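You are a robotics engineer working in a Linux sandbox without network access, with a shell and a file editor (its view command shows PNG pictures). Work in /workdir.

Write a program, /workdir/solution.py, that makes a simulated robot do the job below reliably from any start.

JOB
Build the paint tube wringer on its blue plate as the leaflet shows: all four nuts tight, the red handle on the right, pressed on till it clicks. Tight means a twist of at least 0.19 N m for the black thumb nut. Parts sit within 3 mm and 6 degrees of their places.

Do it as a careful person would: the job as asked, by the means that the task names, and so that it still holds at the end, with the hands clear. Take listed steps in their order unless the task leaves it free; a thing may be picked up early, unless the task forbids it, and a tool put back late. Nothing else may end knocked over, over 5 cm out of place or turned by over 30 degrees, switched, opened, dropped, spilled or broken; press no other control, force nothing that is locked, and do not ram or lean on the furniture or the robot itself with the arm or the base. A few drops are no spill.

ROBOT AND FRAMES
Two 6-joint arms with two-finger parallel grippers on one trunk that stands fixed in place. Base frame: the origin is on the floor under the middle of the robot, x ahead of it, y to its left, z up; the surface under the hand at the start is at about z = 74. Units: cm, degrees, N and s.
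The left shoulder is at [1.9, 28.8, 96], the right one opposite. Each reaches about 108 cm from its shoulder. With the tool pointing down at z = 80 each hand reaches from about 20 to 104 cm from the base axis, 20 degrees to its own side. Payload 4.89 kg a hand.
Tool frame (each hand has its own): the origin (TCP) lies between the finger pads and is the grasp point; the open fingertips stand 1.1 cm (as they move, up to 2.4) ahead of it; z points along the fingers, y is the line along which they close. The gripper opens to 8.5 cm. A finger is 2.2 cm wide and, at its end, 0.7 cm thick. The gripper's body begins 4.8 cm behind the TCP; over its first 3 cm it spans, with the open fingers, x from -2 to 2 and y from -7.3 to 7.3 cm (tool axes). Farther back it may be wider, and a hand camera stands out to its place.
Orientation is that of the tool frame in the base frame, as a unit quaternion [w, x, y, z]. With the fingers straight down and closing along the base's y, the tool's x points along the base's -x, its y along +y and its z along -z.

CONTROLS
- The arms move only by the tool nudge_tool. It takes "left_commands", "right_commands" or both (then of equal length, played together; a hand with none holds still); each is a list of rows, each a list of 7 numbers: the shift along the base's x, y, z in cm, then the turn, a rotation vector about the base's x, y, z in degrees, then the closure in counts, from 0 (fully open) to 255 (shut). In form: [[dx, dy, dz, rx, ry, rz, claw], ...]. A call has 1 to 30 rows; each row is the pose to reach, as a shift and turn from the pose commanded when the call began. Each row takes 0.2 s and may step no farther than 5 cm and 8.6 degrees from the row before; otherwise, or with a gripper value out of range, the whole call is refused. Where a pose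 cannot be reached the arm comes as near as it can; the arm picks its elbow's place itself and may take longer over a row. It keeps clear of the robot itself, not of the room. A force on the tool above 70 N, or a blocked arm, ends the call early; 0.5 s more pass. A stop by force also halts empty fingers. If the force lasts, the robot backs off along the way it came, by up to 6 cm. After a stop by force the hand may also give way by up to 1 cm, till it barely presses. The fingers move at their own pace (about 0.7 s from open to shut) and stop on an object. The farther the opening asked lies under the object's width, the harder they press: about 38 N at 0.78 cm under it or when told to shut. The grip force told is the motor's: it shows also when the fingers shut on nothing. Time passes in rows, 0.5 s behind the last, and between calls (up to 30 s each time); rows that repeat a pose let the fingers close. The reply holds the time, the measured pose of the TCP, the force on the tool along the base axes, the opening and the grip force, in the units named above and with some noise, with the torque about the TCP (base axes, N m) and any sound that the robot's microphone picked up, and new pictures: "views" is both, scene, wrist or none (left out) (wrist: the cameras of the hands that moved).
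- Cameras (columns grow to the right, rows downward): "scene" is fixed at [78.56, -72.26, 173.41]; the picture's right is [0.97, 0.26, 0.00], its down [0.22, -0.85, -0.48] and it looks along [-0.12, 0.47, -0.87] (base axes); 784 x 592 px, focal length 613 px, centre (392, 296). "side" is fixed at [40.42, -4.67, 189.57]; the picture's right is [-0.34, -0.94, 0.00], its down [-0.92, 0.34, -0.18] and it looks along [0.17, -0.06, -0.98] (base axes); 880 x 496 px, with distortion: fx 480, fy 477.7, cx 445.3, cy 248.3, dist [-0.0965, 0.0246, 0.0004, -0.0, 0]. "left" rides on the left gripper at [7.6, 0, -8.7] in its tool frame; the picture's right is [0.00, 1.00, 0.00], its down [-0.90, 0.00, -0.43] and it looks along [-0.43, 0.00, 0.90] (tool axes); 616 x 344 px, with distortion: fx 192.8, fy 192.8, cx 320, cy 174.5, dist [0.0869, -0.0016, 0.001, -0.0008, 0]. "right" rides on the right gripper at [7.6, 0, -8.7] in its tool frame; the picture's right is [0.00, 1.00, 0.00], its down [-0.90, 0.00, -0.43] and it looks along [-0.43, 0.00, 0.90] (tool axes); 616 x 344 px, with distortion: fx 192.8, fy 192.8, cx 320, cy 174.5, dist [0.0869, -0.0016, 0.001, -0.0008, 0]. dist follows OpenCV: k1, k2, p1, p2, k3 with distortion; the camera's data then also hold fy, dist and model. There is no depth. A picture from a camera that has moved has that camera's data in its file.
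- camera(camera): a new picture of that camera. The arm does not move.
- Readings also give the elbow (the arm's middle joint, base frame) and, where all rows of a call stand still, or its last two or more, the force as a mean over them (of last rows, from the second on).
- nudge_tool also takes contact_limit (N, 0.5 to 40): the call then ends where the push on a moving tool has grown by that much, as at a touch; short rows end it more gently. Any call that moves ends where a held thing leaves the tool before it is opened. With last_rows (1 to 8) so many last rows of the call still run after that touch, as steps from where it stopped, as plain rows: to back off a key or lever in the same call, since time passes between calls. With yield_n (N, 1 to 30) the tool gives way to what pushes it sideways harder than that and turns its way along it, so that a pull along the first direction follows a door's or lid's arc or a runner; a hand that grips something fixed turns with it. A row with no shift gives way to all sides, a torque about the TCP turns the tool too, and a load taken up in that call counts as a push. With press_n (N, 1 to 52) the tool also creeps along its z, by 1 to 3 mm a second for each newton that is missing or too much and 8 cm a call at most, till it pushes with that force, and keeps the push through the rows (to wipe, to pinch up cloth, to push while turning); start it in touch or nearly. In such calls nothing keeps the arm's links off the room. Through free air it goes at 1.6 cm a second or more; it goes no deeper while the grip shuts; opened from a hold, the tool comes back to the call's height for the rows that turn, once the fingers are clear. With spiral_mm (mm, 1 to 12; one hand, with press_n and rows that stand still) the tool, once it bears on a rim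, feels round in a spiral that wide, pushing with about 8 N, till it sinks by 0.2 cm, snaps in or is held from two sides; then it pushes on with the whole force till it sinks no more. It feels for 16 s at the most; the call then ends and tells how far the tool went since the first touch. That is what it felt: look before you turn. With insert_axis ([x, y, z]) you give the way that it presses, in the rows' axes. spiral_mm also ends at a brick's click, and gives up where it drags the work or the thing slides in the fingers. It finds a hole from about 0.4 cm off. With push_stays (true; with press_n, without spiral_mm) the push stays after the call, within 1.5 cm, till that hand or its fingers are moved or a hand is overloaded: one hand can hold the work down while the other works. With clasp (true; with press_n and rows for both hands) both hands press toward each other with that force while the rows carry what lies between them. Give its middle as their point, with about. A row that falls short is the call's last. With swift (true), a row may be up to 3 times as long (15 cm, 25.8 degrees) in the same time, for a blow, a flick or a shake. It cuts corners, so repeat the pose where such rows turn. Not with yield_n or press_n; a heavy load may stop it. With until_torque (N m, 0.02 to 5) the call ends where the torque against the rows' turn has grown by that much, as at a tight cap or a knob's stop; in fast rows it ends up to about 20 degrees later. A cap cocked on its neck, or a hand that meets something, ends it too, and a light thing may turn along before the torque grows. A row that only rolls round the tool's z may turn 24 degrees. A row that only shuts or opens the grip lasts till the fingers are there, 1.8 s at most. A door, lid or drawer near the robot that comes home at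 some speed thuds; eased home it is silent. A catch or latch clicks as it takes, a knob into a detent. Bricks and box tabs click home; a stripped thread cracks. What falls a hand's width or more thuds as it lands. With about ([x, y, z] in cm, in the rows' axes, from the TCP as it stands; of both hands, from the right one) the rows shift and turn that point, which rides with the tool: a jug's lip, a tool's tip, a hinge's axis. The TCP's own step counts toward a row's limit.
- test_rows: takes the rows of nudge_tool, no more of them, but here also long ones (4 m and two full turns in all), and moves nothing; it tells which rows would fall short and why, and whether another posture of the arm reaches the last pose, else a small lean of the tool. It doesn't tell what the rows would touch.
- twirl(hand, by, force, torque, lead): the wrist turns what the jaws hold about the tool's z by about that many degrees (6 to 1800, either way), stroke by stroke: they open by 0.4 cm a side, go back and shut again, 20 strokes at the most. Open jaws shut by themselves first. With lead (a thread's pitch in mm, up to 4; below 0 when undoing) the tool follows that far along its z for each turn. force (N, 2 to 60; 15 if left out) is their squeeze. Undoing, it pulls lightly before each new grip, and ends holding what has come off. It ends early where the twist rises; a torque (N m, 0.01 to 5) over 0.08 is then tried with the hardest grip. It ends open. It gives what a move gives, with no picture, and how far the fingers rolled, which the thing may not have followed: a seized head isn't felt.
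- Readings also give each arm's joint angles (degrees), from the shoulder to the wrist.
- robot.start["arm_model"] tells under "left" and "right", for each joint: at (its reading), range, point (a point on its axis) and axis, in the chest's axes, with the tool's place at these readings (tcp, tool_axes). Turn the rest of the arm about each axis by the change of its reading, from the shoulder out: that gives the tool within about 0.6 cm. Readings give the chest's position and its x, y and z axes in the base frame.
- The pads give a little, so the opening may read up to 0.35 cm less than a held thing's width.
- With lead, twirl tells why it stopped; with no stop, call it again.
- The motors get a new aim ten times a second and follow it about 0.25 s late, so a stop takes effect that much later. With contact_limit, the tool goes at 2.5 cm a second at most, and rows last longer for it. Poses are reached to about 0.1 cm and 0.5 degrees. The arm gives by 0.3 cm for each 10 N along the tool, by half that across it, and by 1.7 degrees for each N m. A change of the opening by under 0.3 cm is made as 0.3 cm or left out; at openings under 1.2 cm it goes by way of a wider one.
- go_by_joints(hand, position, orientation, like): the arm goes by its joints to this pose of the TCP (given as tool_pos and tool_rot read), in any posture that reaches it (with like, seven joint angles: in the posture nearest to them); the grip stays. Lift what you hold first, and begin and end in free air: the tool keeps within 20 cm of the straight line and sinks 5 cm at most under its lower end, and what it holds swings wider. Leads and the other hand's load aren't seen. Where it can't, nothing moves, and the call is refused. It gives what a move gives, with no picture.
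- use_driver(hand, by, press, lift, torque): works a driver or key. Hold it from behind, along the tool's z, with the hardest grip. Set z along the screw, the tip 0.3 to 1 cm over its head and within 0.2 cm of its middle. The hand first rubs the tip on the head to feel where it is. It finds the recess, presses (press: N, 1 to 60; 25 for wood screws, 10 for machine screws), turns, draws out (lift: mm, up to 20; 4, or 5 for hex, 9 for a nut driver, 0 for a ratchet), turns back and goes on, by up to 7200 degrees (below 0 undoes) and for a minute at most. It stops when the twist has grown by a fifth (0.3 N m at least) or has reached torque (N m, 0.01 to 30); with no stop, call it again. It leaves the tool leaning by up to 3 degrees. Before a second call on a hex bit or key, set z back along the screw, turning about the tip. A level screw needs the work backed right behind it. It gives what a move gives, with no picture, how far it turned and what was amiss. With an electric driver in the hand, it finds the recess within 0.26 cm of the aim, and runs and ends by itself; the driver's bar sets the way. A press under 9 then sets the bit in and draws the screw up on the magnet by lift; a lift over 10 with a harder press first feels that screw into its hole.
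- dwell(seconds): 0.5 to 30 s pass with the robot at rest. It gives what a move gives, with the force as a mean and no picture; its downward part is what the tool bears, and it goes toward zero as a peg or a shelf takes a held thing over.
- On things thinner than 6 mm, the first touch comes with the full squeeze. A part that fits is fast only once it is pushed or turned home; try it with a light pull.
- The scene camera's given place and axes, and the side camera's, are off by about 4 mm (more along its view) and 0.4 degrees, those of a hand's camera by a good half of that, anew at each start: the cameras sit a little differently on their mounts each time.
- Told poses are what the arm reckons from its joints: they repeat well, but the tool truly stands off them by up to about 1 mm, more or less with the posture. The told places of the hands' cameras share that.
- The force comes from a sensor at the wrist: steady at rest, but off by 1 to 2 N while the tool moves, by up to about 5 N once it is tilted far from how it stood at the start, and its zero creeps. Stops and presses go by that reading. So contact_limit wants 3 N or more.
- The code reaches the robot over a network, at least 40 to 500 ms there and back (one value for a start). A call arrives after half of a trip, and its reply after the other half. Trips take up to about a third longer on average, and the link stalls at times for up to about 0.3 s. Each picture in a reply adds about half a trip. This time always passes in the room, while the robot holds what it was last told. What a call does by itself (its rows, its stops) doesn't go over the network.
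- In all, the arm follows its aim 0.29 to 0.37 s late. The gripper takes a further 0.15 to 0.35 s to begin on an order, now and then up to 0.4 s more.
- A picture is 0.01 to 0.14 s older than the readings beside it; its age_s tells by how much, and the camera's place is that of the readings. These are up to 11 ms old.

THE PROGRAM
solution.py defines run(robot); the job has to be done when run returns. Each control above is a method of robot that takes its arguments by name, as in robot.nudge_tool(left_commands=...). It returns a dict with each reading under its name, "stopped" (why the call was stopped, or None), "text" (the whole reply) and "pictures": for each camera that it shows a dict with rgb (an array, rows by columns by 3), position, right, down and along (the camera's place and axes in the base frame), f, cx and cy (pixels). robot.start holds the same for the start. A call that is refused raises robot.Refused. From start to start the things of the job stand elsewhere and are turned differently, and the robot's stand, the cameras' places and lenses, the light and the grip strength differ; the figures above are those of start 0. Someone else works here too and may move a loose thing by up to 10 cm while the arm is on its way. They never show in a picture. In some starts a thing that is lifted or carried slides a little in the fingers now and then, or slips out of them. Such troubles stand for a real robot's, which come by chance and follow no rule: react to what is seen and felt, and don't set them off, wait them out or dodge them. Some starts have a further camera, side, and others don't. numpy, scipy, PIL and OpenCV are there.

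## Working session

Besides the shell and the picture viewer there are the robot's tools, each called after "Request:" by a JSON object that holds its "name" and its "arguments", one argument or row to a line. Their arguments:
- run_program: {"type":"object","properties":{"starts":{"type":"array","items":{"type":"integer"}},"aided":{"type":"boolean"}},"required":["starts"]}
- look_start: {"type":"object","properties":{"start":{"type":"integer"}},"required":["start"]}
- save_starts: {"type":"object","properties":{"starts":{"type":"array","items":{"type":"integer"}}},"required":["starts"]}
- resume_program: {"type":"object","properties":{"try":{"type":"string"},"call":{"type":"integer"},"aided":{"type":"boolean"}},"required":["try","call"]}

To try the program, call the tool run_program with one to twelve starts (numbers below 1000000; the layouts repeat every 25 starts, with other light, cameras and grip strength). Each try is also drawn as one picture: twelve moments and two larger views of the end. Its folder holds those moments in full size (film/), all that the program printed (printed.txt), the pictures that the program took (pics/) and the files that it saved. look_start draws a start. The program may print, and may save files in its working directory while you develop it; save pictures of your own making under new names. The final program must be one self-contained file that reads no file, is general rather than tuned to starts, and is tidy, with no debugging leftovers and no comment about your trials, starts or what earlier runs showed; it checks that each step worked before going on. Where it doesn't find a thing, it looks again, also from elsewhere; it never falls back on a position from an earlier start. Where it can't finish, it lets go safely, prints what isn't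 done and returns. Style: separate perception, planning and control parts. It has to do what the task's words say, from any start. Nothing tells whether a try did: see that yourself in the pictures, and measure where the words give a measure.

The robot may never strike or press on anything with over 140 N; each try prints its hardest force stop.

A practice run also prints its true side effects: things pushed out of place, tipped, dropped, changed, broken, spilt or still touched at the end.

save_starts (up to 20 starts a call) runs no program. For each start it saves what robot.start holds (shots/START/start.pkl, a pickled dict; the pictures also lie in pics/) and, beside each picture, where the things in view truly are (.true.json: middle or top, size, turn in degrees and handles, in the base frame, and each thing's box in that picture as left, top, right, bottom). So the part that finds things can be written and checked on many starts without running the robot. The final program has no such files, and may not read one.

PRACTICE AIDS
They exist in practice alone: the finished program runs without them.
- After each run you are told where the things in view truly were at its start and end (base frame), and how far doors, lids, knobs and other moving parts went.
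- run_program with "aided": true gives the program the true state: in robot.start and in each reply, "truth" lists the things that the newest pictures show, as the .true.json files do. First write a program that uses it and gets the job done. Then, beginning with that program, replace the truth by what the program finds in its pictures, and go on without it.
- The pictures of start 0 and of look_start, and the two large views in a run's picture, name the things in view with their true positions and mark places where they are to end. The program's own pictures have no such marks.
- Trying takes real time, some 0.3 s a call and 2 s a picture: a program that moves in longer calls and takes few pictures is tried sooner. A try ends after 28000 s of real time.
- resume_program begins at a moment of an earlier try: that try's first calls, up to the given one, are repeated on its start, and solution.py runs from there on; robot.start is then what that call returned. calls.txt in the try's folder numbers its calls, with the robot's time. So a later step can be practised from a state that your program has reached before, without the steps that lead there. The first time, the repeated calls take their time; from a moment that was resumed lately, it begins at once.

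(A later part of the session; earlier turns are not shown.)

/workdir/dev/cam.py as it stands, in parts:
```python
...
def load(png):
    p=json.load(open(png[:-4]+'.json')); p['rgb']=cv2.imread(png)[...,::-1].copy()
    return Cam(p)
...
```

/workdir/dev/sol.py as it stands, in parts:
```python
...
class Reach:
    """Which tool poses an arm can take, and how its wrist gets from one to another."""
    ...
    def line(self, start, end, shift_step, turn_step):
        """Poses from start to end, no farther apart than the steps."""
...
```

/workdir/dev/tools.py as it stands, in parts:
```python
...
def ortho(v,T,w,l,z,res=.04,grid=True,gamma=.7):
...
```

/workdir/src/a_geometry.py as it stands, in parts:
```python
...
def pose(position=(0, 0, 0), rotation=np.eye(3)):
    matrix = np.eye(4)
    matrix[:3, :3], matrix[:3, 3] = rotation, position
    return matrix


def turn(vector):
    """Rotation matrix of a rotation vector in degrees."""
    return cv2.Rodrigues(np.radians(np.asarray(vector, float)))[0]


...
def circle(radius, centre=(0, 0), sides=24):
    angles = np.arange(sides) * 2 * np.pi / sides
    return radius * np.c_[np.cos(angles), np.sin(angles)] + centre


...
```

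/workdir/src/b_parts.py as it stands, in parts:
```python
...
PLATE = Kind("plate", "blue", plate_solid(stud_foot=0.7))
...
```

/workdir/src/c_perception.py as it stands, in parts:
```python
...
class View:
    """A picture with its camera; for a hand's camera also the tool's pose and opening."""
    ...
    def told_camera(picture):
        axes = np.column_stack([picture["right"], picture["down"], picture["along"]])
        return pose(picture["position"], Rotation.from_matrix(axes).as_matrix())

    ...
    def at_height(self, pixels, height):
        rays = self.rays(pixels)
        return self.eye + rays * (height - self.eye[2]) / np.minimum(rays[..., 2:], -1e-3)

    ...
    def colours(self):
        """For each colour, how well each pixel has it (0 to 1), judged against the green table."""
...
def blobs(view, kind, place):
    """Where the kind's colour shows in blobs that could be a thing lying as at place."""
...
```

```bash
cd /workdir && cat src/d_planning.py src/e_control.py
```

```text
# ======================================================================================
# Planning
# ======================================================================================

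def hand_pose(position, yaw=0.0, pointing=-Z):
    """A tool pose: turned by yaw about the vertical, then swung to point as asked."""
    return pose(position, swing(-Z, pointing) @ turn(yaw * Z) @ DOWN)


class Reach:
    """Which tool poses an arm can take, and how its wrist gets from one to another."""

    WRIST_TURN, SLACK = 163, 1.0

    def __init__(self, start, side):
        model = start["arm_model"][side]
        points = np.array(model["point"]) + start["chest position"]
        across, wrist_axis = np.array(model["axis"])[[1, 6]]
        tcp = np.array(model["tcp"]) + start["chest position"]
        wrist = points[6] + wrist_axis * ((points[5] - points[6]) @ wrist_axis)
        self.pivot = points[0]
        self.offset = (wrist - self.pivot) @ across
        self.hand, self.forehand = np.linalg.norm(wrist - [tcp, points[5]], axis=1)
        self.stretch = sum(np.linalg.norm(np.cross(b - a, across))
                           for a, b in ((points[1], points[3]), (points[3], points[4])))

    def posture(self, tool):
        """How far the elbow is from straight (cm), and the turn of the last joint."""
        wrist = tool[:3, 3] - self.hand * tool[:3, 2] - self.pivot
        span = max(np.hypot(*wrist[:2]), abs(self.offset))
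        across = turn((heading(wrist) - np.degrees(np.arcsin(self.offset / span))) * Z) @ Y
        back = unit(np.cross(across, tool[:3, 2]))
        spare = self.stretch - np.linalg.norm(np.cross(wrist + self.forehand * back, across))
        return spare, heading(back @ tool[:3, :2])

    def allows(self, *tools):
        return all(self.SLACK < spare < self.stretch - 25 and abs(twist) < self.WRIST_TURN
                   for spare, twist in map(self.posture, tools))

    def yaw(self, tool):
        """The yaw of hand_pose, counted the way that the last joint can turn."""
        upright = swing(tool[:3, 2], -Z) @ tool[:3, :3] @ DOWN
        guess = heading(tool[:3, 3] - self.pivot) + self.posture(tool)[1]
        return guess + wrapped(heading(upright[:, 0]) - guess)

    def line(self, start, end, shift_step, turn_step):
        """Poses from start to end, no farther apart than the steps."""
        yaws = np.array([self.yaw(start), self.yaw(end)])
        angle = np.hypot(yaws[1] - yaws[0], 1.1 * angle_between(start[:3, 2], end[:3, 2]))
        length = np.linalg.norm(end[:3, 3] - start[:3, 3])
        count = int(np.ceil(max(length / shift_step, angle / turn_step, 1)))
        poses = []
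        for share in np.arange(1, count + 1) / count:
            between = (1 - share) * start + share * end
            poses.append(hand_pose(between[:3, 3], yaws @ (1 - share, share), between[:3, 2]))
        return poses


def grip_pose(closing, pointing, tips, width):
    """The tool pose with the fingertips at a point, once they have closed to the width."""
    rotation = np.column_stack([np.cross(closing, pointing), closing, pointing])
    return pose(tips - tip_ahead(width) * np.asarray(pointing), rotation)


# ======================================================================================
# Control
# ======================================================================================

class Trouble(Exception):
    """A step did not go as planned."""


class Arm:
    """One arm with its gripper and camera. Every move starts from the measured pose."""

    ROWS, ROW_SHIFT, ROW_TURN = 30, 4.5, 8.0

    def __init__(self, robot, side):
        self.robot, self.side = robot, side
        self.reach = Reach(robot.start, side)
        self.mount = CAMERA_MOUNT
        self.claw = 0
        self.read(robot.start)

    def read(self, reply):
        w, *xyz = reply[f"{self.side}_tool_rot"]
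        self.tool = pose(reply[f"{self.side}_tool_pos"], Rotation.from_quat([*xyz, w]).as_matrix())
        self.opening = reply[f"{self.side}_opening"]
        self.force = np.array(reply[f"{self.side}_ft_force"])
        self.reply = reply
        return reply

    def look(self):
        picture = self.play([self.tool], views="wrist")["pictures"][self.side]
        return View.from_hand(picture, self.tool[:3, 3], self.mount, self.opening)

    def play(self, poses, **options):
        """One call whose rows are these poses."""
        rows = [[*map(float, target[:3, 3] - self.tool[:3, 3]),
                 *map(float, turn_vector(target[:3, :3] @ self.tool[:3, :3].T)), self.claw]
                for target in poses]
        return self.read(self.robot.nudge_tool(**{f"{self.side}_commands": rows}, **options))

    def move(self, *targets, pace=1.0, opening=None):
        """Go through the poses on straight lines, in free air."""
        if opening is not None:
            self.claw = claw_for(opening)
        rows = []
        for start, end in zip((self.tool, *targets), targets):
            rows += self.reach.line(start, end, self.ROW_SHIFT * pace, self.ROW_TURN)
        rows.append(rows[-1])
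        while rows:
            count = 1
            while count < min(len(rows), self.ROWS) and turn_between(self.tool, rows[count]) < 165:
                count += 1
            reply = self.play(rows[:count])
            if reply["stopped"] or np.linalg.norm(self.tool[:3, 3] - rows[count - 1][:3, 3]) > 1.5:
                raise Trouble(f"the {self.side} arm fell short ({reply['stopped']})")
            rows = rows[count:]

    def settle(self, target, within=0.02):
        """Go to the pose, and take up what is left of the arm's error."""
        self.move(target)
        for _ in range(3):
            if (np.linalg.norm(self.tool[:2, 3] - target[:2, 3]) < within
                    and turn_between(self.tool, target) < 0.25):
                return
            self.move(target)

    def feel(self, shift, limit, step=0.4, **options):
        """Go straight until the push has grown by the limit; tells whether it did."""
        count = int(np.clip(np.ceil(np.linalg.norm(shift) / step), 1, self.ROWS))
        rows = [shifted(self.tool, np.asarray(shift) * k / count) for k in range(1, count + 1)]
        return bool(self.play(rows, contact_limit=limit, **options)["stopped"])

    def grip(self, opening):
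        self.claw = claw_for(opening)
        self.play([self.tool])
        return self.opening


def claw_for(opening):
    return int(round(255 * np.clip(1 - opening / WIDEST, 0, 1)))
```

```bash
cd /workdir && cat dev/tools.py dev/t_survey.py dev/exp1.py dev/exp2.py dev/build.py; ls runs; nproc
```

```text
import sys,pickle,json,glob,os,time
sys.path.insert(0,'/workdir/dev')
from sol import *
import sol
from mont import mont
np.set_printoptions(precision=3,suppress=True,linewidth=170)
def draw(v,items,k=4,crop=None,pad=12,gamma=.75,size=None,covers=()):
    us=[seen_edges(v,S,inverse(v.camera)@T,covers)[1] for S,T in items]
    u=np.vstack(us) if us else np.zeros((0,2))
    if crop is None:
        a=np.vstack([v.project(apply(T,S.corners)) for S,T in items]).clip(0,v.size-1)
        crop=[*np.maximum(a.min(0)-pad,0).astype(int),*(a.max(0)+pad).astype(int)]
    im=(255*(v.rgb[crop[1]:crop[3],crop[0]:crop[2],::-1]/255.)**gamma).astype(np.uint8)
    if size: k=size/max(im.shape)
    im=cv2.resize(im,None,fx=k,fy=k,interpolation=cv2.INTER_CUBIC)
    for p in u: cv2.circle(im,tuple(np.round(((p-crop[:2]+.5)*k-.5)*16).astype(int)),12,(255,0,255),-1,cv2.LINE_AA,4)
    return im
def p6(T): return np.r_[T[:3,3],turn_vector(T[:3,:3])].round(2)
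SETS=[25,28,30,32,40,44,26,29,35,47,48,38]
def survey(s):
    log,th=pickle.load(open(f'/workdir/runs/007_start{s}/log.pkl','rb'))
    vs=[]
    for tag,side,pic,p,w in log:
        v=View.from_hand(pic,p,CAMERA_MOUNT,w); v.tag,v.side=tag,side; vs.append(v)
    return vs,th
def bgr(v): return v.rgb[...,::-1].copy()
NAMES={CHEEK:'wringer cheek',BRONZE:'bronze',SPACER:'black spacer',WHITE:'white',SILVER:'silver',GOLD:'gold',BAR:'red bridge',NUT:'black thumb',HANDLE:'red wind'}
def kind_of(t): return [k for k,n in NAMES.items() if t['name'].startswith(n)][0]
def true_poses(th):
    out=[]
    gold=[t for t in th if 'gold' in t['name']]
    for t in th:
        k=kind_of(t); T=pose(t['centre'],turn((t['yaw']+90)*Z))
        if k in (SILVER,GOLD):
            T=pose(t['centre'],turn((gold[0]['yaw']-140)*Z))@pose((0,.85*(k is GOLD),0))
        out.append((k,T,t))
    return out
def ortho(v,T,w,l,z,res=.04,grid=True,gamma=.7):
    xs=np.arange(-w/2,w/2,res); ys=np.arange(-l/2,l/2,res)
    P=np.stack(np.broadcast_arrays(xs[None,:],-ys[:,None],z),-1)
    im=sample(v.rgb,v.project(apply(T,P)),cv2.INTER_CUBIC)[...,::-1]
    im=(255*(im/255.)**gamma).astype(np.uint8).copy()
    if grid:
        for x in range(-int(w/2),int(w/2)+1):
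            for y in range(-int(l/2),int(l/2)+1): cv2.circle(im,(int((x+w/2)/res),int((l/2-y)/res)),2 if x%5 or y%5 else 3,(255,0,0) if x%5 or y%5 else (0,0,255),-1)
    return im
import sys; sys.path.insert(0,'/workdir/dev')
from tools import *
def cal(vs):
    R=[v for v in vs if v.side=='right' and v.tag!='lean']; L=[v for v in vs if v.side=='left']
    P=spot(R[:6],[PLATE],74); print('plates',[(p6(p.place)[[0,1,5]].tolist(),round(p.score,2)) for p in P])
    P=P[0]; m,P.place=calibrate(best_views(R,P,9),shifted(P.place,(0,0,74-P.position[2])),(1,1,.01,3))
    ml,_=calibrate(best_views(L,P,9) or L,P.place,(.03,.03,.03,.05))
    print(p6(P.place),p6(inverse(CAMERA_MOUNT)@m),p6(inverse(CAMERA_MOUNT)@ml))
    out=[]
    for v in vs:
        v.camera=v.tool@(m if v.side=='right' else ml); v.__dict__.pop('gripper',None); v.__dict__.pop('colours',None)
    return P
if __name__=='__main__':
  for s in [int(a) for a in sys.argv[1:]] or SETS:
    vs,th=survey(s); t=time.time(); print('==',s); P=cal(vs); V=[v for v in vs if v.tag=='survey']; t1=time.time()
    F=spot(V,FIXTURES,74); t2=time.time(); print([(f.kind.name,p6(f.place)[[0,1,5]].round(1).tolist(),round(f.score,2)) for f in F])
    S=spot(V,PARTS,74); print('time %.1f %.1f %.1f'%(t1-t,t2-t1,time.time()-t2))
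    TP=true_poses(th); line={}
    for x in S:
        m=[(k,T) for k,T,_ in TP if k is x.kind and np.linalg.norm(T[:3,3]-x.position)<1.5]
        if m: tag='%.2f'%x.score+('' if alike(x,Thing(*m[0]),.45,8) else '(err %.1f %s)'%(x.apart(m[0][1][:3,3]),'' if alike(x,Thing(*m[0]),3,8) else 'ang'))
        else: tag='[%.2f @%.0f,%.0f]'%(x.score,*x.position[:2])
        line.setdefault(x.kind.name,[]).append(tag)
    print('; '.join(k+' '+' '.join(v) for k,v in line.items()))
    for k,T,_ in TP:
        if not any(x.kind is k and x.apart(T[:3,3])<1.5 for x in S): print('MISSED',k.name,T[:3,3])
    pickle.dump([(x.kind.name,x.place,x.score) for x in [P]+F+S],open(f'/tmp/spot{s}.pkl','wb'))
import pickle
np.set_printoptions(precision=2,suppress=True,linewidth=170)
NAMES={CHEEK:'wringer cheek',BRONZE:'bronze',SPACER:'black spacer',WHITE:'white',SILVER:'silver',GOLD:'gold',BAR:'red bridge',NUT:'black thumb'}
def p6(T): return np.r_[T[:3,3],turn_vector(T[:3,:3])]
LOG=[]
def run(robot):
    try: run2(robot)
    finally: pickle.dump(LOG,open('log.pkl','wb'))
def run2(robot):
    L,A=Arm(robot,'left'),Arm(robot,'right')
    def look(tag):
        v=A.look(); LOG.append((tag,A.reply['pictures']['right'],A.tool[:3,3].copy(),A.opening,A.mount,A.reply.get('truth'))); return v
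    def say(tag):
        r=A.reply; t=r['text']
        extra=[l for l in t.split('\n') if not l.startswith(('left_','right_','time','chest','truth'))]
        print('  ',tag,r['time'],'z%.2f'%A.tool[2,3],A.force,'w',A.opening,r['right_grasp_force'],r['stopped'],str(extra)[:260] if extra else '')
    L.move(hand_pose((55,45,110)))
    pic=robot.start['pictures']['scene']; sc=View(pic,View.told_camera(pic))
    plate=pose(sc.at_height((448,286),74.8)-(0,0,.8)); hp=sc.at_height((428,506),76)
    A.move(hand_pose(plate[:3,3]+(0,0,24)))
    v=look('plate')
    best=max((edge_support([v],PLATE_MARKS,shifted(plate,(a,b,0))),a,b) for a in np.arange(-1.5,1.6,.3) for b in np.arange(-1.5,1.6,.3))
    plate=fit([v],PLATE_MARKS,shifted(plate,(*best[1:],0)),[1,1,0,0,0,2]); vs=[v]
    for off,yaw in (((0,0,15),-100),((3,-4,13),0),((3,4,13),0),((0,0,15),100)):
        A.move(hand_pose(plate[:3,3]+off,yaw)); vs.append(look('plate'))
    A.mount,plate=calibrate(vs,plate); print('plate',p6(plate),p6(inverse(CAMERA_MOUNT)@A.mount))
    A.move(hand_pose((55,-8,90)),opening=0); A.move(hand_pose((55,-8,77))); A.grip(0); A.feel((0,0,-1.5),4,step=.1); say('touch table'); A.read(robot.dwell(seconds=.5)); say('touch')
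    A.move(hand_pose((55,-8,90)),opening=8.5)
    things=list(robot.start['truth']); done=[]
    for kind,seat in leaflet_steps():
        seat=plate@pose(seat); print(kind.name,A.reply['time'])
        if kind is HANDLE: T=pose((*hp[:2],75.8))
        else:
            t=[t for t in things if t['name'].startswith(NAMES[kind])][0]; things.remove(t)
            T=pose(t['centre'],turn((0 if kind.round_about is not None else t['yaw']+90)*Z))
        A.move(hand_pose((*A.tool[:2,3],88),A.reach.yaw(A.tool)),hand_pose((*T[:2,3],88),0),opening=8.5); v=look(kind.name)
        if kind is not HANDLE:
            now=min((t for t in A.reply['truth'] if t['name'].startswith(NAMES[kind]) and not any(np.linalg.norm(np.array(t['centre'])-d)<1 for d in done)),key=lambda t:np.linalg.norm(t['centre']-T[:3,3]))
            if np.linalg.norm(now['centre']-T[:3,3])>.5: print('  moved',now); T=pose(now['centre'],turn((0 if kind.round_about is not None else now['yaw']+90)*Z)); A.move(hand_pose((*T[:2,3],88),0)); v=look(kind.name)
        if kind in (SILVER,GOLD,HANDLE):
            c=pose({SILVER:(0,0,0),GOLD:(0,.85,0),HANDLE:(0,2.6,0)}[kind]); g=np.arange(-.6,.61,.3) if kind is HANDLE else [0]
            T=max((shifted(T,(a,b,0))@pose(rotation=turn(y*Z))@c for y in range(-45,46,3) for a in g for b in g),key=lambda T:edge_support([v],kind.solid,T))
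        opts=[]
        for S in [np.eye(3)]+[s for s in kind.symmetries if s[2,2]>0]:
            for sg in SIDES:
                G=grip_pose(sg*kind.across,-Z,np.array(kind.pinch),kind.width); TT=T@pose(rotation=S)
                if A.reach.allows(TT@G,seat@G): opts.append((abs(A.reach.yaw(TT@G))+1.01*abs(A.reach.yaw(seat@G)+10),len(opts),TT,G))
        _,_,T,G=min(opts); yaw=A.reach.yaw(T@G); h=(T@G)[:3,3]+(0,0,5.5 if kind is CHEEK else 4.5)
        near=np.linalg.norm(h[:2]-plate[:2,3])<16
        vs=[]
        for y in (yaw-np.sign(yaw)*70,yaw):
            A.move(hand_pose((*h[:2],max(h[2],85 if near else 83)),y)); vs.append(look(kind.name))
        T0=T; T=fit(vs,kind.solid,T,[.5,.5,.1,0,0,0 if kind is NUT else 4],covers=[(PLATE,plate)])
        print('   fit-truth',T[:3,3]-T0[:3,3],round(turn_between(T,T0),2),'sup %.2f'%edge_support(vs,kind.solid,T))
        wide=min(8.5,kind.width+1.4)
        A.move(shifted(T@G,(0,0,3)),opening=wide); A.settle(T@G); say('down'); v=look('pre '+kind.name)
        held=inverse(v.tool)@T; A.grip(0); say('shut'); v=look('shut '+kind.name)
        A.move(shifted(A.tool,(0,0,2.5))); say('lift'); v=look('held '+kind.name)
        nom=inverse(G)
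        def inhand(v,start):
            H=fit([v],kind.solid,v.tool@start,[.3,.03,.15,.3,3,.3],axes=v.tool[:3,:3],reaches=(3,2,1.5)); H=inverse(v.tool)@H
            print('   inhand',H[:3,3]-nom[:3,3],turn_vector(H[:3,:3]@nom[:3,:3].T),'sup %.2f'%edge_support([v],kind.solid,v.tool@H),'pre',held[:3,3]-nom[:3,3]); return H
        inhand(v,nom)
        low=-kind.solid.corners[:,2].min(); top=plate[2,3]+STUD_TOP+low+1.2
        rise=top-seat[2,3]; up=(seat@G)[2,3]+rise
        goal=shifted(seat,(0,-4 if kind is HANDLE else 0,0))
        A.move(pose((*A.tool[:2,3],up),A.tool[:3,:3]),shifted(goal@G,(0,0,rise))); say('carried'); v=look('over '+kind.name); H=inhand(v,nom)
        G2=inverse(shifted(nom,(held[0,3]-nom[0,3],0,0)))
        if kind is HANDLE:
            A.move(goal@G2); A.settle(shifted(seat@G2,(0,-2.1,0))); look('front handle'); A.feel((0,2.6,0),8,step=.15); say('touch'); print((A.tool@inverse(G2))[:3,3]-seat[:3,3]); look('touch handle')
            A.feel((0,1.5,0),38,step=.1); say('push'); print((A.tool@inverse(G2))[:3,3]-seat[:3,3]); look('pushed handle')
            A.play([shifted(A.tool,(0,-.02*abs(A.force[1]),0))]); say('relax')
        else:
            entry={CHEEK:9.5,BAR:9.5,NUT:9.5,SILVER:6.5,GOLD:6.5}.get(kind,7.1)+plate[2,3]+low+.35-seat[2,3]
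            A.settle(shifted(seat@G2,(0,0,entry))); print('   aim err',p6(inverse(shifted(seat@G2,(0,0,entry)))@A.tool)); say('entry')
            stop=.55 if kind is WHITE else -.4
            A.feel((0,0,stop-entry),5); say('felt'); print('   above seat',(A.tool@inverse(G2))[:3,3]-seat[:3,3]); look('felt '+kind.name)
            if kind is NUT:
                for k in range(3):
                    A.read(robot.twirl(hand='right',by=1800,lead=1.0,torque=0.3,force=15)); say('twirl'); print('     ',A.reply['text'][-500:].replace('\n','|')[:0],[t['centre'] for t in (A.reply.get('truth') or []) if 'nut' in t['name']])
                    look('twirled'); print('     ',[(t['centre'],t['yaw']) for t in A.reply['truth'] if 'nut' in t['name'] and t['centre'][2]>80])
                    if 'twist' in str(LOG and A.reply['text']) or A.tool[2,3]<(seat@G2)[2,3]+.15: break
        A.grip(min(8.5,kind.width+(.35 if kind is SILVER else .8))); say('open')
        A.move(shifted(A.tool,(0,0,3)),shifted(A.tool,(0,0,max(3.1,87-A.tool[2,3])))); A.grip(8.5); v=look('after '+kind.name)
        if kind is not HANDLE:
            t=min((t for t in A.reply['truth'] if t['name'].startswith(NAMES[kind])),key=lambda t:np.linalg.norm(t['centre']-seat[:3,3])); done.append(np.array(t['centre']))
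            print('   TRUTH-seat',t['centre']-seat[:3,3],t['yaw'],t['tilt'],t['foot_top_z'])
            if np.linalg.norm(t['centre']-seat[:3,3])>1.2: return
    for y in (-90,0,90): A.move(hand_pose(plate[:3,3]+(0,0,15),y)); look('end')
import pickle
def run(robot):
    LOG=[]; things={}
    L,A=Arm(robot,'left'),Arm(robot,'right')
    def look(A,tag):
        v=A.look(); LOG.append((tag,A.side,A.reply['pictures'][A.side],A.tool[:3,3].copy(),A.opening))
        for t in A.reply['truth']: things[(t['name'],tuple(t['centre']))]=t
    fw=lambda t:turn((0,-t,0))@-Z
    L.move(hand_pose((58,20,97))); look(L,'survey'); L.move(hand_pose((72,20,97))); look(L,'survey'); L.move(hand_pose((82,20,97),0,fw(25))); look(L,'survey')
    L.move(hand_pose((45,48,112)))
    for p,t in (((58,-46),0),((58,-13),0),((72,-13),0),((82,-13),25),((82,-46),25),((72,-46),0)):
        A.move(hand_pose((*p,97),0,fw(t))); look(A,'survey')
    for yaw in (-100,100):
        A.move(hand_pose((74,-16,92),yaw)); look(A,'plate')
    for t in list(things.values()):
        if 'nut' in t['name'] and t['tilt']>3:
            c=t['centre']
            A.move(hand_pose((*A.tool[:2,3],90),0),hand_pose((*c[:2],90),0))
            for yaw in (90,0,-90):
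                A.move(hand_pose((*c[:2],81),yaw)); look(A,'lean')
    pickle.dump((LOG,list(things.values())),open('log.pkl','wb'))
"""build.py [extra files...]  -> solution.py from src/*.py (+ extras); also /tmp/sol.py without extras"""
import glob,sys
core=''.join(open(f).read() for f in sorted(glob.glob('/workdir/src/[a-z]_*.py')))
open('/workdir/dev/sol.py','w').write(core)
if len(sys.argv)>1 and sys.argv[1]=='lib': sys.exit()
open('/workdir/solution.py','w').write(core+''.join('\n\n'+open(f).read() for f in sys.argv[1:]))
003_start0
004_start0
005_start2
006_start2
007_start25
007_start26
007_start28
007_start29
007_start30
007_start32
007_start35
007_start38
007_start40
007_start44
007_start47
007_start48
2
```

View /workdir/start0/pics/000_scene.png

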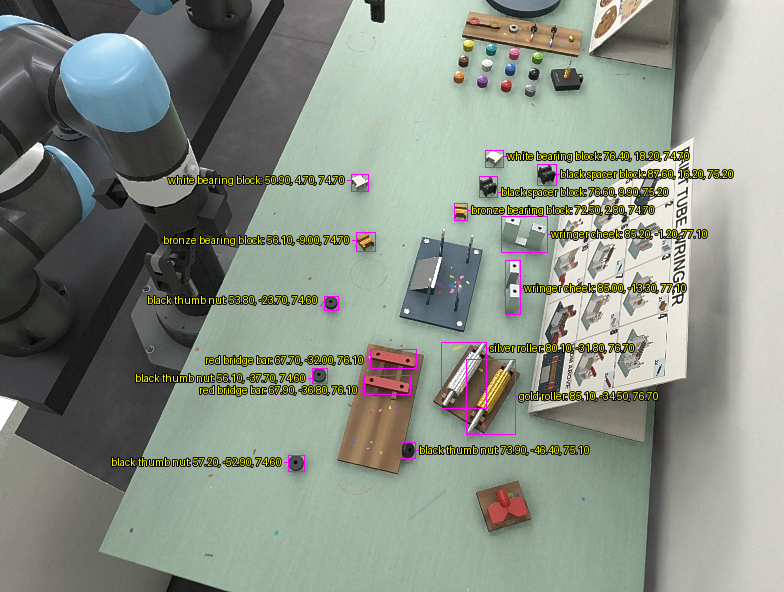

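```bash
cd /workdir && cat dev/mont.py; ls shots/1 shots/1/pics; python - <<'E'
import sys; sys.path.insert(0,'dev')
from tools import *
ims=[]
for s in (1,3,10,13,22,23):
    st=pickle.load(open(f'shots/{s}/start.pkl','rb'))
    pic=st['pictures']['scene']; v=View(pic,View.told_camera(pic))
    im=ortho(v,pose((80,-10,0),turn(-90*Z)),130,80,74.5,res=.2,grid=False)
    for x in range(40,121,10):
        cv2.line(im,(0,int((120-x)/.2)),(8,int((120-x)/.2)),(0,0,255),1); cv2.putText(im,str(x),(10,int((120-x)/.2)+4),0,.35,(0,0,255))
    for y in range(-70,56,10):
        cv2.putText(im,str(y),(int((55-y)/.2)-8,395),0,.35,(0,0,255))
    for py,c in ((42,(255,0,0)),(-42,(255,0,255))):
        cv2.circle(im,(int((55-py)/.2),int((120-6)/.2)),int(90/.2),c,1)
    cv2.putText(im,str(s),(600,20),0,.7,(0,0,255),2)
    ims.append(im)
cv2.imwrite('/tmp/a.png',np.vstack([np.hstack(ims[i:i+2]) for i in (0,2,4)]))
E
```

```text
import sys, cv2, numpy as np
def mont(files, out, cols=2, scale=1.0, labels=None):
    ims=[cv2.imread(f) if isinstance(f,str) else f for f in files]
    ims=[cv2.resize(i,None,fx=scale,fy=scale,interpolation=cv2.INTER_CUBIC if scale>1 else cv2.INTER_AREA) for i in ims]
    h=max(i.shape[0] for i in ims); w=max(i.shape[1] for i in ims)
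    rows=(len(ims)+cols-1)//cols
    M=np.zeros((rows*h,cols*w,3),np.uint8)
    for k,i in enumerate(ims):
        M[k//cols*h:k//cols*h+i.shape[0],k%cols*w:k%cols*w+i.shape[1]]=i
        l = labels[k] if labels else (files[k][-28:] if isinstance(files[k],str) else '')
        cv2.putText(M,l,(k%cols*w+4,k//cols*h+14),0,0.45,(0,0,255),1)
    cv2.imwrite(out,M)
if __name__=='__main__':
    mont(sys.argv[4:],sys.argv[1],int(sys.argv[2]),float(sys.argv[3]))
shots/1:
pics
start.pkl

shots/1/pics:
000_left.json
000_left.png
000_left.true.json
000_right.json
000_right.png
000_right.true.json
000_scene.json
000_scene.png
000_scene.true.json
000_side.json
000_side.png
000_side.true.json
```

View /tmp/a.png

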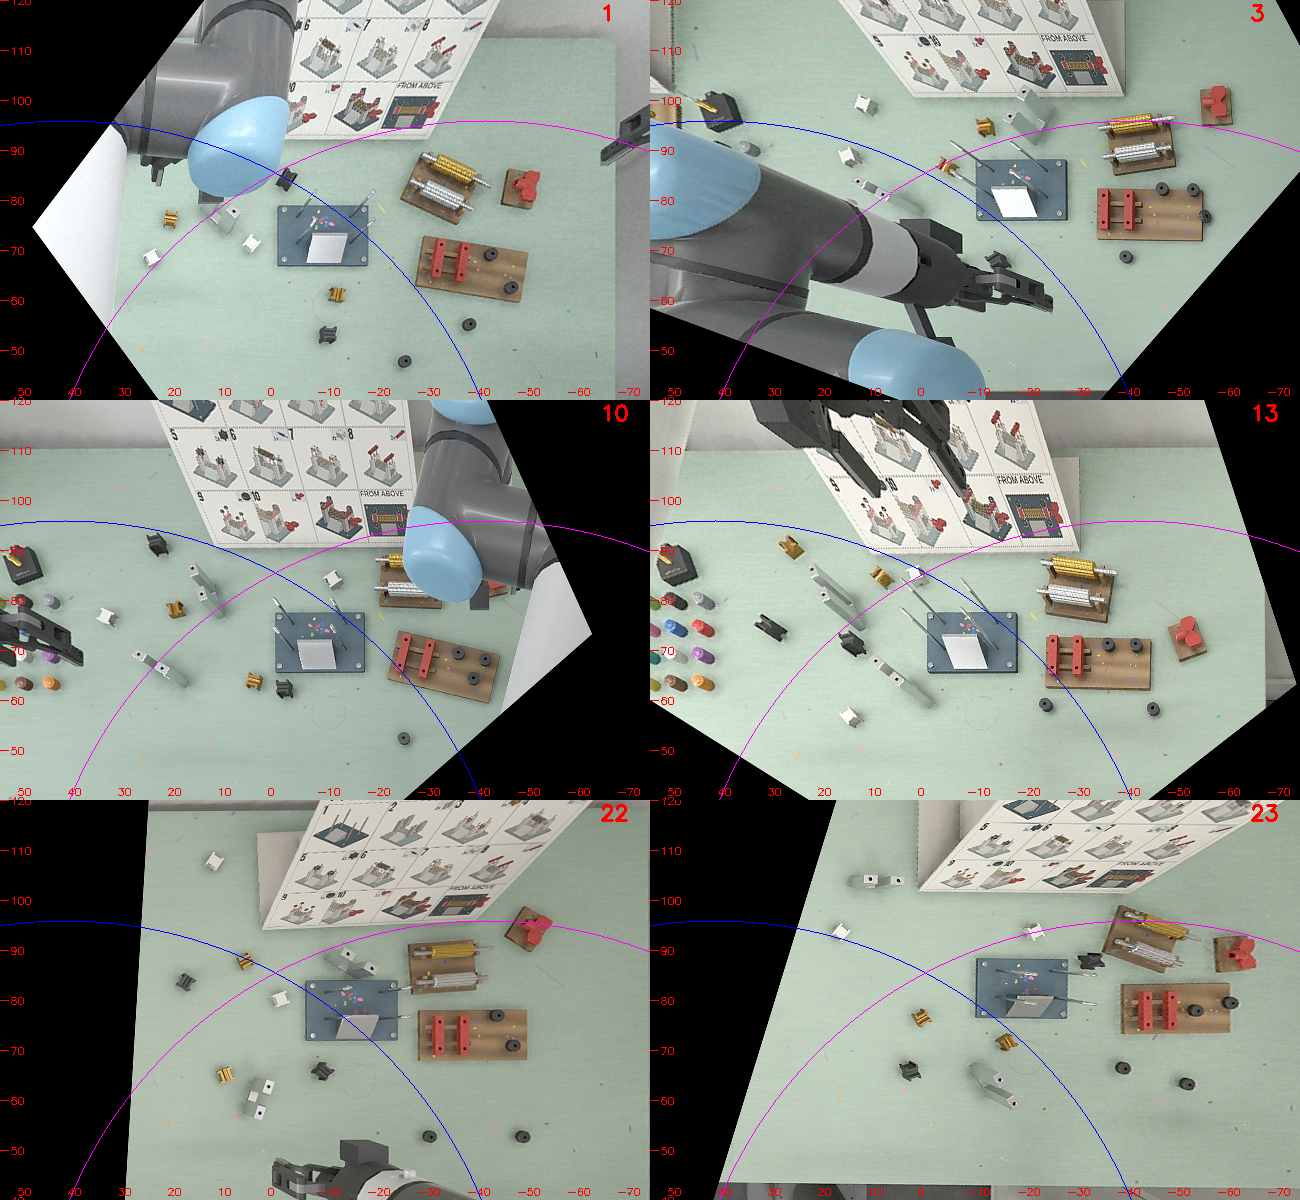

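```bash
cd /workdir && cat > /tmp/ext.py <<'E'
import sys; sys.path.insert(0,'/workdir/dev')
from tools import *
for s in range(25):
    st=pickle.load(open(f'shots/{s}/start.pkl','rb'))
    th={}
    for f in glob.glob(f'shots/{s}/pics/*.true.json'):
        d=json.load(open(f))
        for t in (d['things'] if isinstance(d,dict) else d): th[(t['name'],tuple(t['centre']))]=t
    gold=[t for t in th.values() if 'gold' in t['name']]; sil=[t for t in th.values() if 'silver' in t['name']]
    # red blob of the handle in the scene picture
    pic=st['pictures']['scene']; v=View(pic,View.told_camera(pic))
    m=(v.colours['red']>.5).astype(np.uint8); n,_,stats,c=cv2.connectedComponentsWithStats(m)
    P=[(p,a) for p,a in zip(v.at_height(c[1:],76),stats[1:,4]) if a>150 and p[1]<-35 and p[0]<108]
    P=sorted(P,key=lambda pa:pa[0][1])[:1]
    pl=[p for p in blobs(v,PLATE,pose((0,0,74)))]
    far=max(np.hypot(*(np.array(t['centre'][:2])-pl[0][:2])) for t in th.values()) if pl else 0
    print(s,len(th),'handle',[(p[:2].round(0).tolist(),round(np.hypot(p[0]-6,p[1]+42),1)) for p,a in P],'gold',[round(np.hypot(t['centre'][0]-6,t['centre'][1]+42),1) for t in gold],'far',round(far),'ymax',max(t['centre'][1] for t in th.values()))
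E
python /tmp/ext.py
```

```text
0 16 handle [([91.0, -51.0], np.float64(85.5))] gold [np.float64(79.5)] far 41 ymax 18.2
1 16 handle [([82.0, -49.0], np.float64(76.2))] gold [np.float64(78.5)] far 60 ymax 30.2
2 16 handle [([79.0, -67.0], np.float64(77.5))] gold [np.float64(80.4)] far 36 ymax 2.0
3 16 handle [([98.0, -59.0], np.float64(93.9))] gold [np.float64(88.1)] far 36 ymax 14.8
4 16 handle [([94.0, -52.0], np.float64(88.8))] gold [np.float64(89.3)] far 40 ymax 18.2
5 16 handle [([94.0, -52.0], np.float64(88.5))] gold [np.float64(82.4)] far 102 ymax 18.2
6 16 handle [([74.0, -55.0], np.float64(69.3))] gold [np.float64(76.5)] far 40 ymax 27.1
7 16 handle [([97.0, -59.0], np.float64(92.3))] gold [np.float64(80.7)] far 40 ymax 12.9
8 16 handle [([75.0, -52.0], np.float64(69.4))] gold [np.float64(73.3)] far 39 ymax 9.0
9 16 handle [([89.0, -47.0], np.float64(82.7))] gold [np.float64(77.0)] far 40 ymax 28.3
10 16 handle [([82.0, -44.0], np.float64(76.0))] gold [np.float64(82.4)] far 44 ymax 33.6
11 16 handle [([63.0, -62.0], np.float64(61.0))] gold [np.float64(74.3)] far 38 ymax 11.4
12 16 handle [([93.0, -60.0], np.float64(88.9))] gold [np.float64(82.0)] far 47 ymax 13.2
13 16 handle [([72.0, -53.0], np.float64(66.9))] gold [np.float64(79.6)] far 43 ymax 30.6
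14 16 handle [([90.0, -37.0], np.float64(83.9))] gold [np.float64(76.3)] far 39 ymax 28.3
15 16 handle [([76.0, -51.0], np.float64(70.3))] gold [np.float64(78.8)] far 37 ymax 25.1
16 16 handle [([84.0, -66.0], np.float64(81.4))] gold [np.float64(78.8)] far 43 ymax 16.8
17 16 handle [([80.0, -45.0], np.float64(74.3))] gold [np.float64(80.9)] far 41 ymax 27.3
18 16 handle [([91.0, -60.0], np.float64(87.1))] gold [np.float64(82.5)] far 38 ymax 13.0
19 16 handle [([94.0, -44.0], np.float64(88.4))] gold [np.float64(84.2)] far 116 ymax 30.3
20 16 handle [([93.0, -57.0], np.float64(87.9))] gold [np.float64(84.6)] far 92 ymax 10.6
21 16 handle [([92.0, -52.0], np.float64(86.2))] gold [np.float64(76.1)] far 38 ymax 12.7
22 16 handle [([94.0, -50.0], np.float64(88.2))] gold [np.float64(83.3)] far 42 ymax 18.9
23 16 handle [([89.0, -61.0], np.float64(85.5))] gold [np.float64(89.0)] far 41 ymax 17.6
24 16 handle [([89.0, -55.0], np.float64(83.9))] gold [np.float64(84.2)] far 71 ymax 15.5
```

```bash
cd /workdir && python - <<'E'
import sys; sys.path.insert(0,'dev')
from tools import *
st=pickle.load(open('shots/0/start.pkl','rb'))
for side in ('right','left'):
    r=Reach(st,side); print(side,vars(r))
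m=st['arm_model']['right']; print({k:np.array(v).tolist() for k,v in m.items()})
E
sed -n 1,60p runs/006_start2/printed.txt | cut -c1-220; grep -n "twirl" runs/006_start2/printed.txt | cut -c1-330 | head -4; tail -22 runs/006_start2/printed.txt | cut -c1-260
```

```text
right {'pivot': array([  5.99, -42.  ,  96.02]), 'offset': np.float64(13.40404976742256), 'hand': np.float64(24.20835832444454), 'forehand': np.float64(9.99613185444503), 'stretch': np.float64(81.70013667948447)}
left {'pivot': array([ 5.99, 42.  , 96.02]), 'offset': np.float64(-13.395459017421489), 'hand': np.float64(24.198751520729306), 'forehand': np.float64(10.006054189064674), 'stretch': np.float64(81.69815929055088)}
{'at': [-15.12, -16.65, 0.0, 111.07, 94.52, 90.18, -15.12], 'range': [[-170.0, 170.0], [-95.0, 112.0], [0.0, 0.0], [2.0, 164.0], [-66.0, 273.0], [-170.0, 170.0], [-175.0, 175.0]], 'point': [[6.0, -42.0, 0.0], [9.6, -28.68, 0.0], [9.6, -28.68, 0.0], [-5.57, -38.15, 40.72], [32.16, -48.34, 37.7], [35.47, -36.08, 37.7], [45.13, -38.72, 27.71]], 'axis': [[0.0, 0.0, 1.0], [0.2608, 0.9654, 0.0], [0.0, 0.0, 0.0], [0.2608, 0.9654, 0.0], [-0.2608, -0.9654, 0.0], [-0.9654, 0.2608, -0.0018], [0.0009, -0.0036, -1.0]], 'slides': [False, False, False, False, False, False, False], 'tcp': [45.14, -38.77, 13.51], 'tool_axes': [[-1.0, -0.0001, -0.0009], [-0.0001, 1.0, -0.0036], [0.0009, -0.0036, -1.0]]}
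plate [ 72.5  -24.03  73.74   0.    -0.    -0.27] [ 0.07 -0.02 -0.44 -0.13  0.13  0.42]
   touch table 33.6 z76.38 [ 0.3 -0.3  1.1] w 0.0 35.2 stopped in row 10 (right hand): the force on the tool changed by as much as was asked; the commanded pose now lies on the row's line, as far along as the tool got ["
   touch 34.7 z76.38 [ 0.4 -0.4  0.4] w 0.0 35.6 None 
cheek 36.5
   fit-truth [-0.01  0.02 -0.17] 0.49 sup 0.66
   down 52.1 z79.03 [0.2 0.  0.3] w 8.5 0.0 None ["right joints allow a turn about the tool's z of: [200.0, -140.0]"]
   shut 55.2 z79.04 [0.  0.1 0.9] w 7.6 43.3 None ["right joints allow a turn about the tool's z of: [200.0, -140.0]"]
   lift 57.4 z81.47 [ 0.6 -0.2 -1.9] w 7.6 44.2 None ["right joints allow a turn about the tool's z of: [200.0, -140.0]"]
   inhand [-0.07 -0.    0.12] [-0.02  0.19  0.19] sup 0.67 pre [0.03 0.05 0.05]
   carried 63.3 z89.66 [ 0.   0.5 -1.9] w 7.6 44.1 None ["right joints allow a turn about the tool's z of: [70.0, -270.0]"]
   inhand [-0.05 -0.01  0.08] [-0.05 -0.48  0.22] sup 0.82 pre [0.03 0.05 0.05]
   aim err [-0.01 -0.02  0.03 -0.   -0.16 -0.11]
   entry 67.9 z88.75 [ 0.7 -0.2 -1.1] w 7.6 43.3 None ["right joints allow a turn about the tool's z of: [70.0, -270.0]"]
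   felt 73.6 z79.83 [-0.1  0.3  0.3] w 7.6 43.8 stopped in row 24 (right hand): the force on the tool changed by as much as was asked; the commanded pose now lies on the row's line, as far along as the tool got ["right j
   above seat [ 0.03 -0.03  0.1 ]
   open 76.0 z79.83 [0.3 0.  0.6] w 8.39 0.0 None ["right joints allow a turn about the tool's z of: [70.0, -270.0]"]
   TRUTH-seat [ 0.07 -0.06  0.21] -90.0 0 [74.8, 81.1]
cheek 79.4
   fit-truth [ 0.03  0.05 -0.16] 0.63 sup 0.68
   down 96.5 z79.08 [ 0.1  0.  -0.1] w 8.39 0.1 None ["right joints allow a turn about the tool's z of: [260.0, -80.0]"]
   shut 99.8 z79.09 [0.7 0.4 2.1] w 7.6 43.4 None ["right joints allow a turn about the tool's z of: [260.0, -80.0]"]
   lift 102.0 z81.55 [ 0.4 -0.3 -1.8] w 7.6 43.9 None ["right joints allow a turn about the tool's z of: [260.0, -80.0]"]
   inhand [-0.05 -0.    0.19] [-0.05  0.13  0.24] sup 0.73 pre [-0.02 -0.06  0.09]
   carried 109.6 z89.65 [ 1.1 -0.2 -1.8] w 7.6 43.6 None ["right joints allow a turn about the tool's z of: [80.0, -260.0]"]
   inhand [-0.05 -0.    0.18] [ 0.03 -0.28  0.15] sup 0.77 pre [-0.02 -0.06  0.09]
   aim err [ 0.06 -0.03  0.04 -0.16  0.    0.13]
   entry 115.4 z88.74 [ 0.3 -0.2 -1.9] w 7.6 43.3 None ["right joints allow a turn about the tool's z of: [80.0, -260.0]"]
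   felt 121.1 z79.90 [ 0.9 -0.2  1.4] w 7.6 43.4 stopped in row 24 (right hand): the force on the tool changed by as much as was asked; the commanded pose now lies on the row's line, as far along as the tool got ["right 
   above seat [0.03 0.01 0.17]
   open 123.5 z79.90 [ 0.5 -0.4  0.9] w 8.39 0.0 None ["right joints allow a turn about the tool's z of: [80.0, -260.0]"]
   TRUTH-seat [0.02 0.04 0.21] -90.0 0 [74.8, 81.1]
bronze block 126.9
   fit-truth [-0.06 -0.04 -0.1 ] 0.15 sup 0.87
   down 145.0 z76.49 [ 0.3 -0.3 -0.2] w 3.82 0.0 None ["right joints allow a turn about the tool's z of: [140.0, -200.0]"]
   shut 147.4 z76.50 [ 0.6 -0.1 -0.5] w 2.42 44.0 None ["right joints allow a turn about the tool's z of: [140.0, -200.0]"]
   lift 149.7 z79.02 [ 0.1  0.4 -0.8] w 2.42 44.1 None ["right joints allow a turn about the tool's z of: [140.0, -200.0]"]
   inhand [-0.11 -0.    0.09] [ 0.01 -2.31  0.05] sup 0.85 pre [-0.01 -0.02 -0.02]
   carried 153.1 z87.11 [ 0.6 -0.2 -0.7] w 2.42 43.6 None ["right joints allow a turn about the tool's z of: [160.0, -180.0]"]
   inhand [-0.11  0.    0.08] [-0.02 -2.87  0.05] sup 0.76 pre [-0.01 -0.02 -0.02]
   aim err [ 0.01  0.01  0.07 -0.23  0.34 -0.16]
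   entry 158.9 z83.79 [ 0.1  0.1 -0.3] w 2.42 43.6 None ["right joints allow a turn about the tool's z of: [160.0, -180.0]"]
   felt 163.0 z78.09 [ 0.5 -0.1  0.8] w 2.42 44.5 stopped in row 16 (right hand): the force on the tool changed by as much as was asked; the commanded pose now lies on the row's line, as far along as the tool got ["right
   above seat [0.02 0.01 0.03]
   open 165.4 z78.09 [ 0.7 -0.1  0.3] w 3.24 0.0 None ["right joints allow a turn about the tool's z of: [160.0, -180.0]"]
   TRUTH-seat [0.07 0.04 0.16] 90.0 0 [75.6, 77.1]
bronze block 170.0
   fit-truth [-0.01 -0.01 -0.07] 0.32 sup 0.88
   down 186.3 z76.57 [ 0.8 -0.3  0.1] w 3.78 0.0 None ["right joints allow a turn about the tool's z of: [170.0, -170.0]"]
   shut 188.9 z76.54 [ 0.7  0.3 -0.3] w 2.42 43.5 None ["right joints allow a turn about the tool's z of: [170.0, -170.0]"]
   lift 191.2 z79.03 [ 0.8  0.3 -0.5] w 2.42 43.4 None ["right joints allow a turn about the tool's z of: [170.0, -170.0]"]
   inhand [-0.14 -0.01  0.1 ] [ 0.01 -1.96  0.01] sup 0.86 pre [-0.04  0.01  0.01]
   carried 195.2 z87.13 [ 0.8  0.  -0.3] w 2.42 43.6 None ["right joints allow a turn about the tool's z of: [170.0, -170.0]"]
   inhand [-0.11 -0.    0.06] [-0.02 -1.81  0.04] sup 0.76 pre [-0.04  0.01  0.01]
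   aim err [0.05 0.03 0.   0.   0.11 0.3 ]
   entry 201.0 z83.86 [ 0.8 -0.5 -0.6] w 2.42 43.9 None ["right joints allow a turn about the tool's z of: [170.0, -170.0]"]
   felt 205.1 z78.13 [ 0.5 -0.2  1.8] w 2.42 43.8 stopped in row 16 (right hand): the force on the tool changed by as much as was asked; the commanded pose now lies on the row's line, as far along as the tool got ["right
   above seat [0.01 0.03 0.07]
   open 207.6 z78.14 [0.5 0.  1. ] w 3.24 0.1 None ["right joints allow a turn about the tool's z of: [170.0, -170.0]"]
   TRUTH-seat [0.02 0.04 0.16] 90.0 0 [75.6, 77.1]
silver roller 211.7
184:   twirl 640.9 z84.86 [0.7 0.  0. ] w 3.47 0.1 None ['fingers rolled: 1040.0', 'strokes: 7']
187:   twirl 706.5 z84.61 [0.6 0.3 0. ] w 3.47 0.1 None ['fingers rolled: 900.0', 'strokes: 6']
204:   twirl 813.6 z85.04 [0.2 0.2 0. ] w 3.71 0.0 None ['fingers rolled: 1050.0', 'strokes: 7']
207:   twirl 879.9 z84.81 [ 1.1  0.1 -0.1] w 3.67 0.1 None ['fingers rolled: 900.0', 'strokes: 6']
   carried 1338.4 z86.68 [ 0.6 -0.4 -0.3] w 5.81 43.0 None ["right joints allow a turn about the tool's z of: [90.0, -250.0]"]
   inhand [-0.08 -0.01  0.07] [-0.04  0.92  0.05] sup 0.71 pre [-0.03 -0.03  0.  ]
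   touch 1351.0 z80.67 [ 0.6 -2.3  0.7] w 5.81 43.4 stopped in row 18 (right hand): the force on the tool changed by as much as was asked; the commanded pose now lies on the row's line, as far along as the tool got ["right joints allow a turn about the tool's 
[ 0.03  0.05 -0.  ]
   push 1355.8 z80.76 [  0.  -37.    2.1] w 5.81 43.2 None ["right joints allow a turn about the tool's z of: [80.0, -260.0]", 'heard: snap']
[0.09 0.22 0.05]
   relax 1357.9 z80.72 [  0.9 -17.5   1.5] w 5.81 43.7 None ["right joints allow a turn about the tool's z of: [80.0, -260.0]"]
   open 1359.7 z80.72 [ 0.8 -0.7 -0.3] w 6.55 0.1 None ["right joints allow a turn about the tool's z of: [90.0, -260.0]"]
Traceback (most recent call last):
  File "solution.py", line 670, in run
    try: run2(robot)
         ~~~~^^^^^^^
  File "solution.py", line 747, in run2
    A.move(shifted(A.tool,(0,0,3)),shifted(A.tool,(0,0,max(3.1,87-A.tool[2,3])))); A.grip(8.5); v=look('after '+kind.name)
    ~~~~~~^^^^^^^^^^^^^^^^^^^^^^^^^^^^^^^^^^^^^^^^^^^^^^^^^^^^^^^^^^^^^^^^^^^^^^^
  File "solution.py", line 636, in move
    raise Trouble(f"the {self.side} arm fell short ({reply['stopped']})")
<run_path>.Trouble: the right arm fell short (None)
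```

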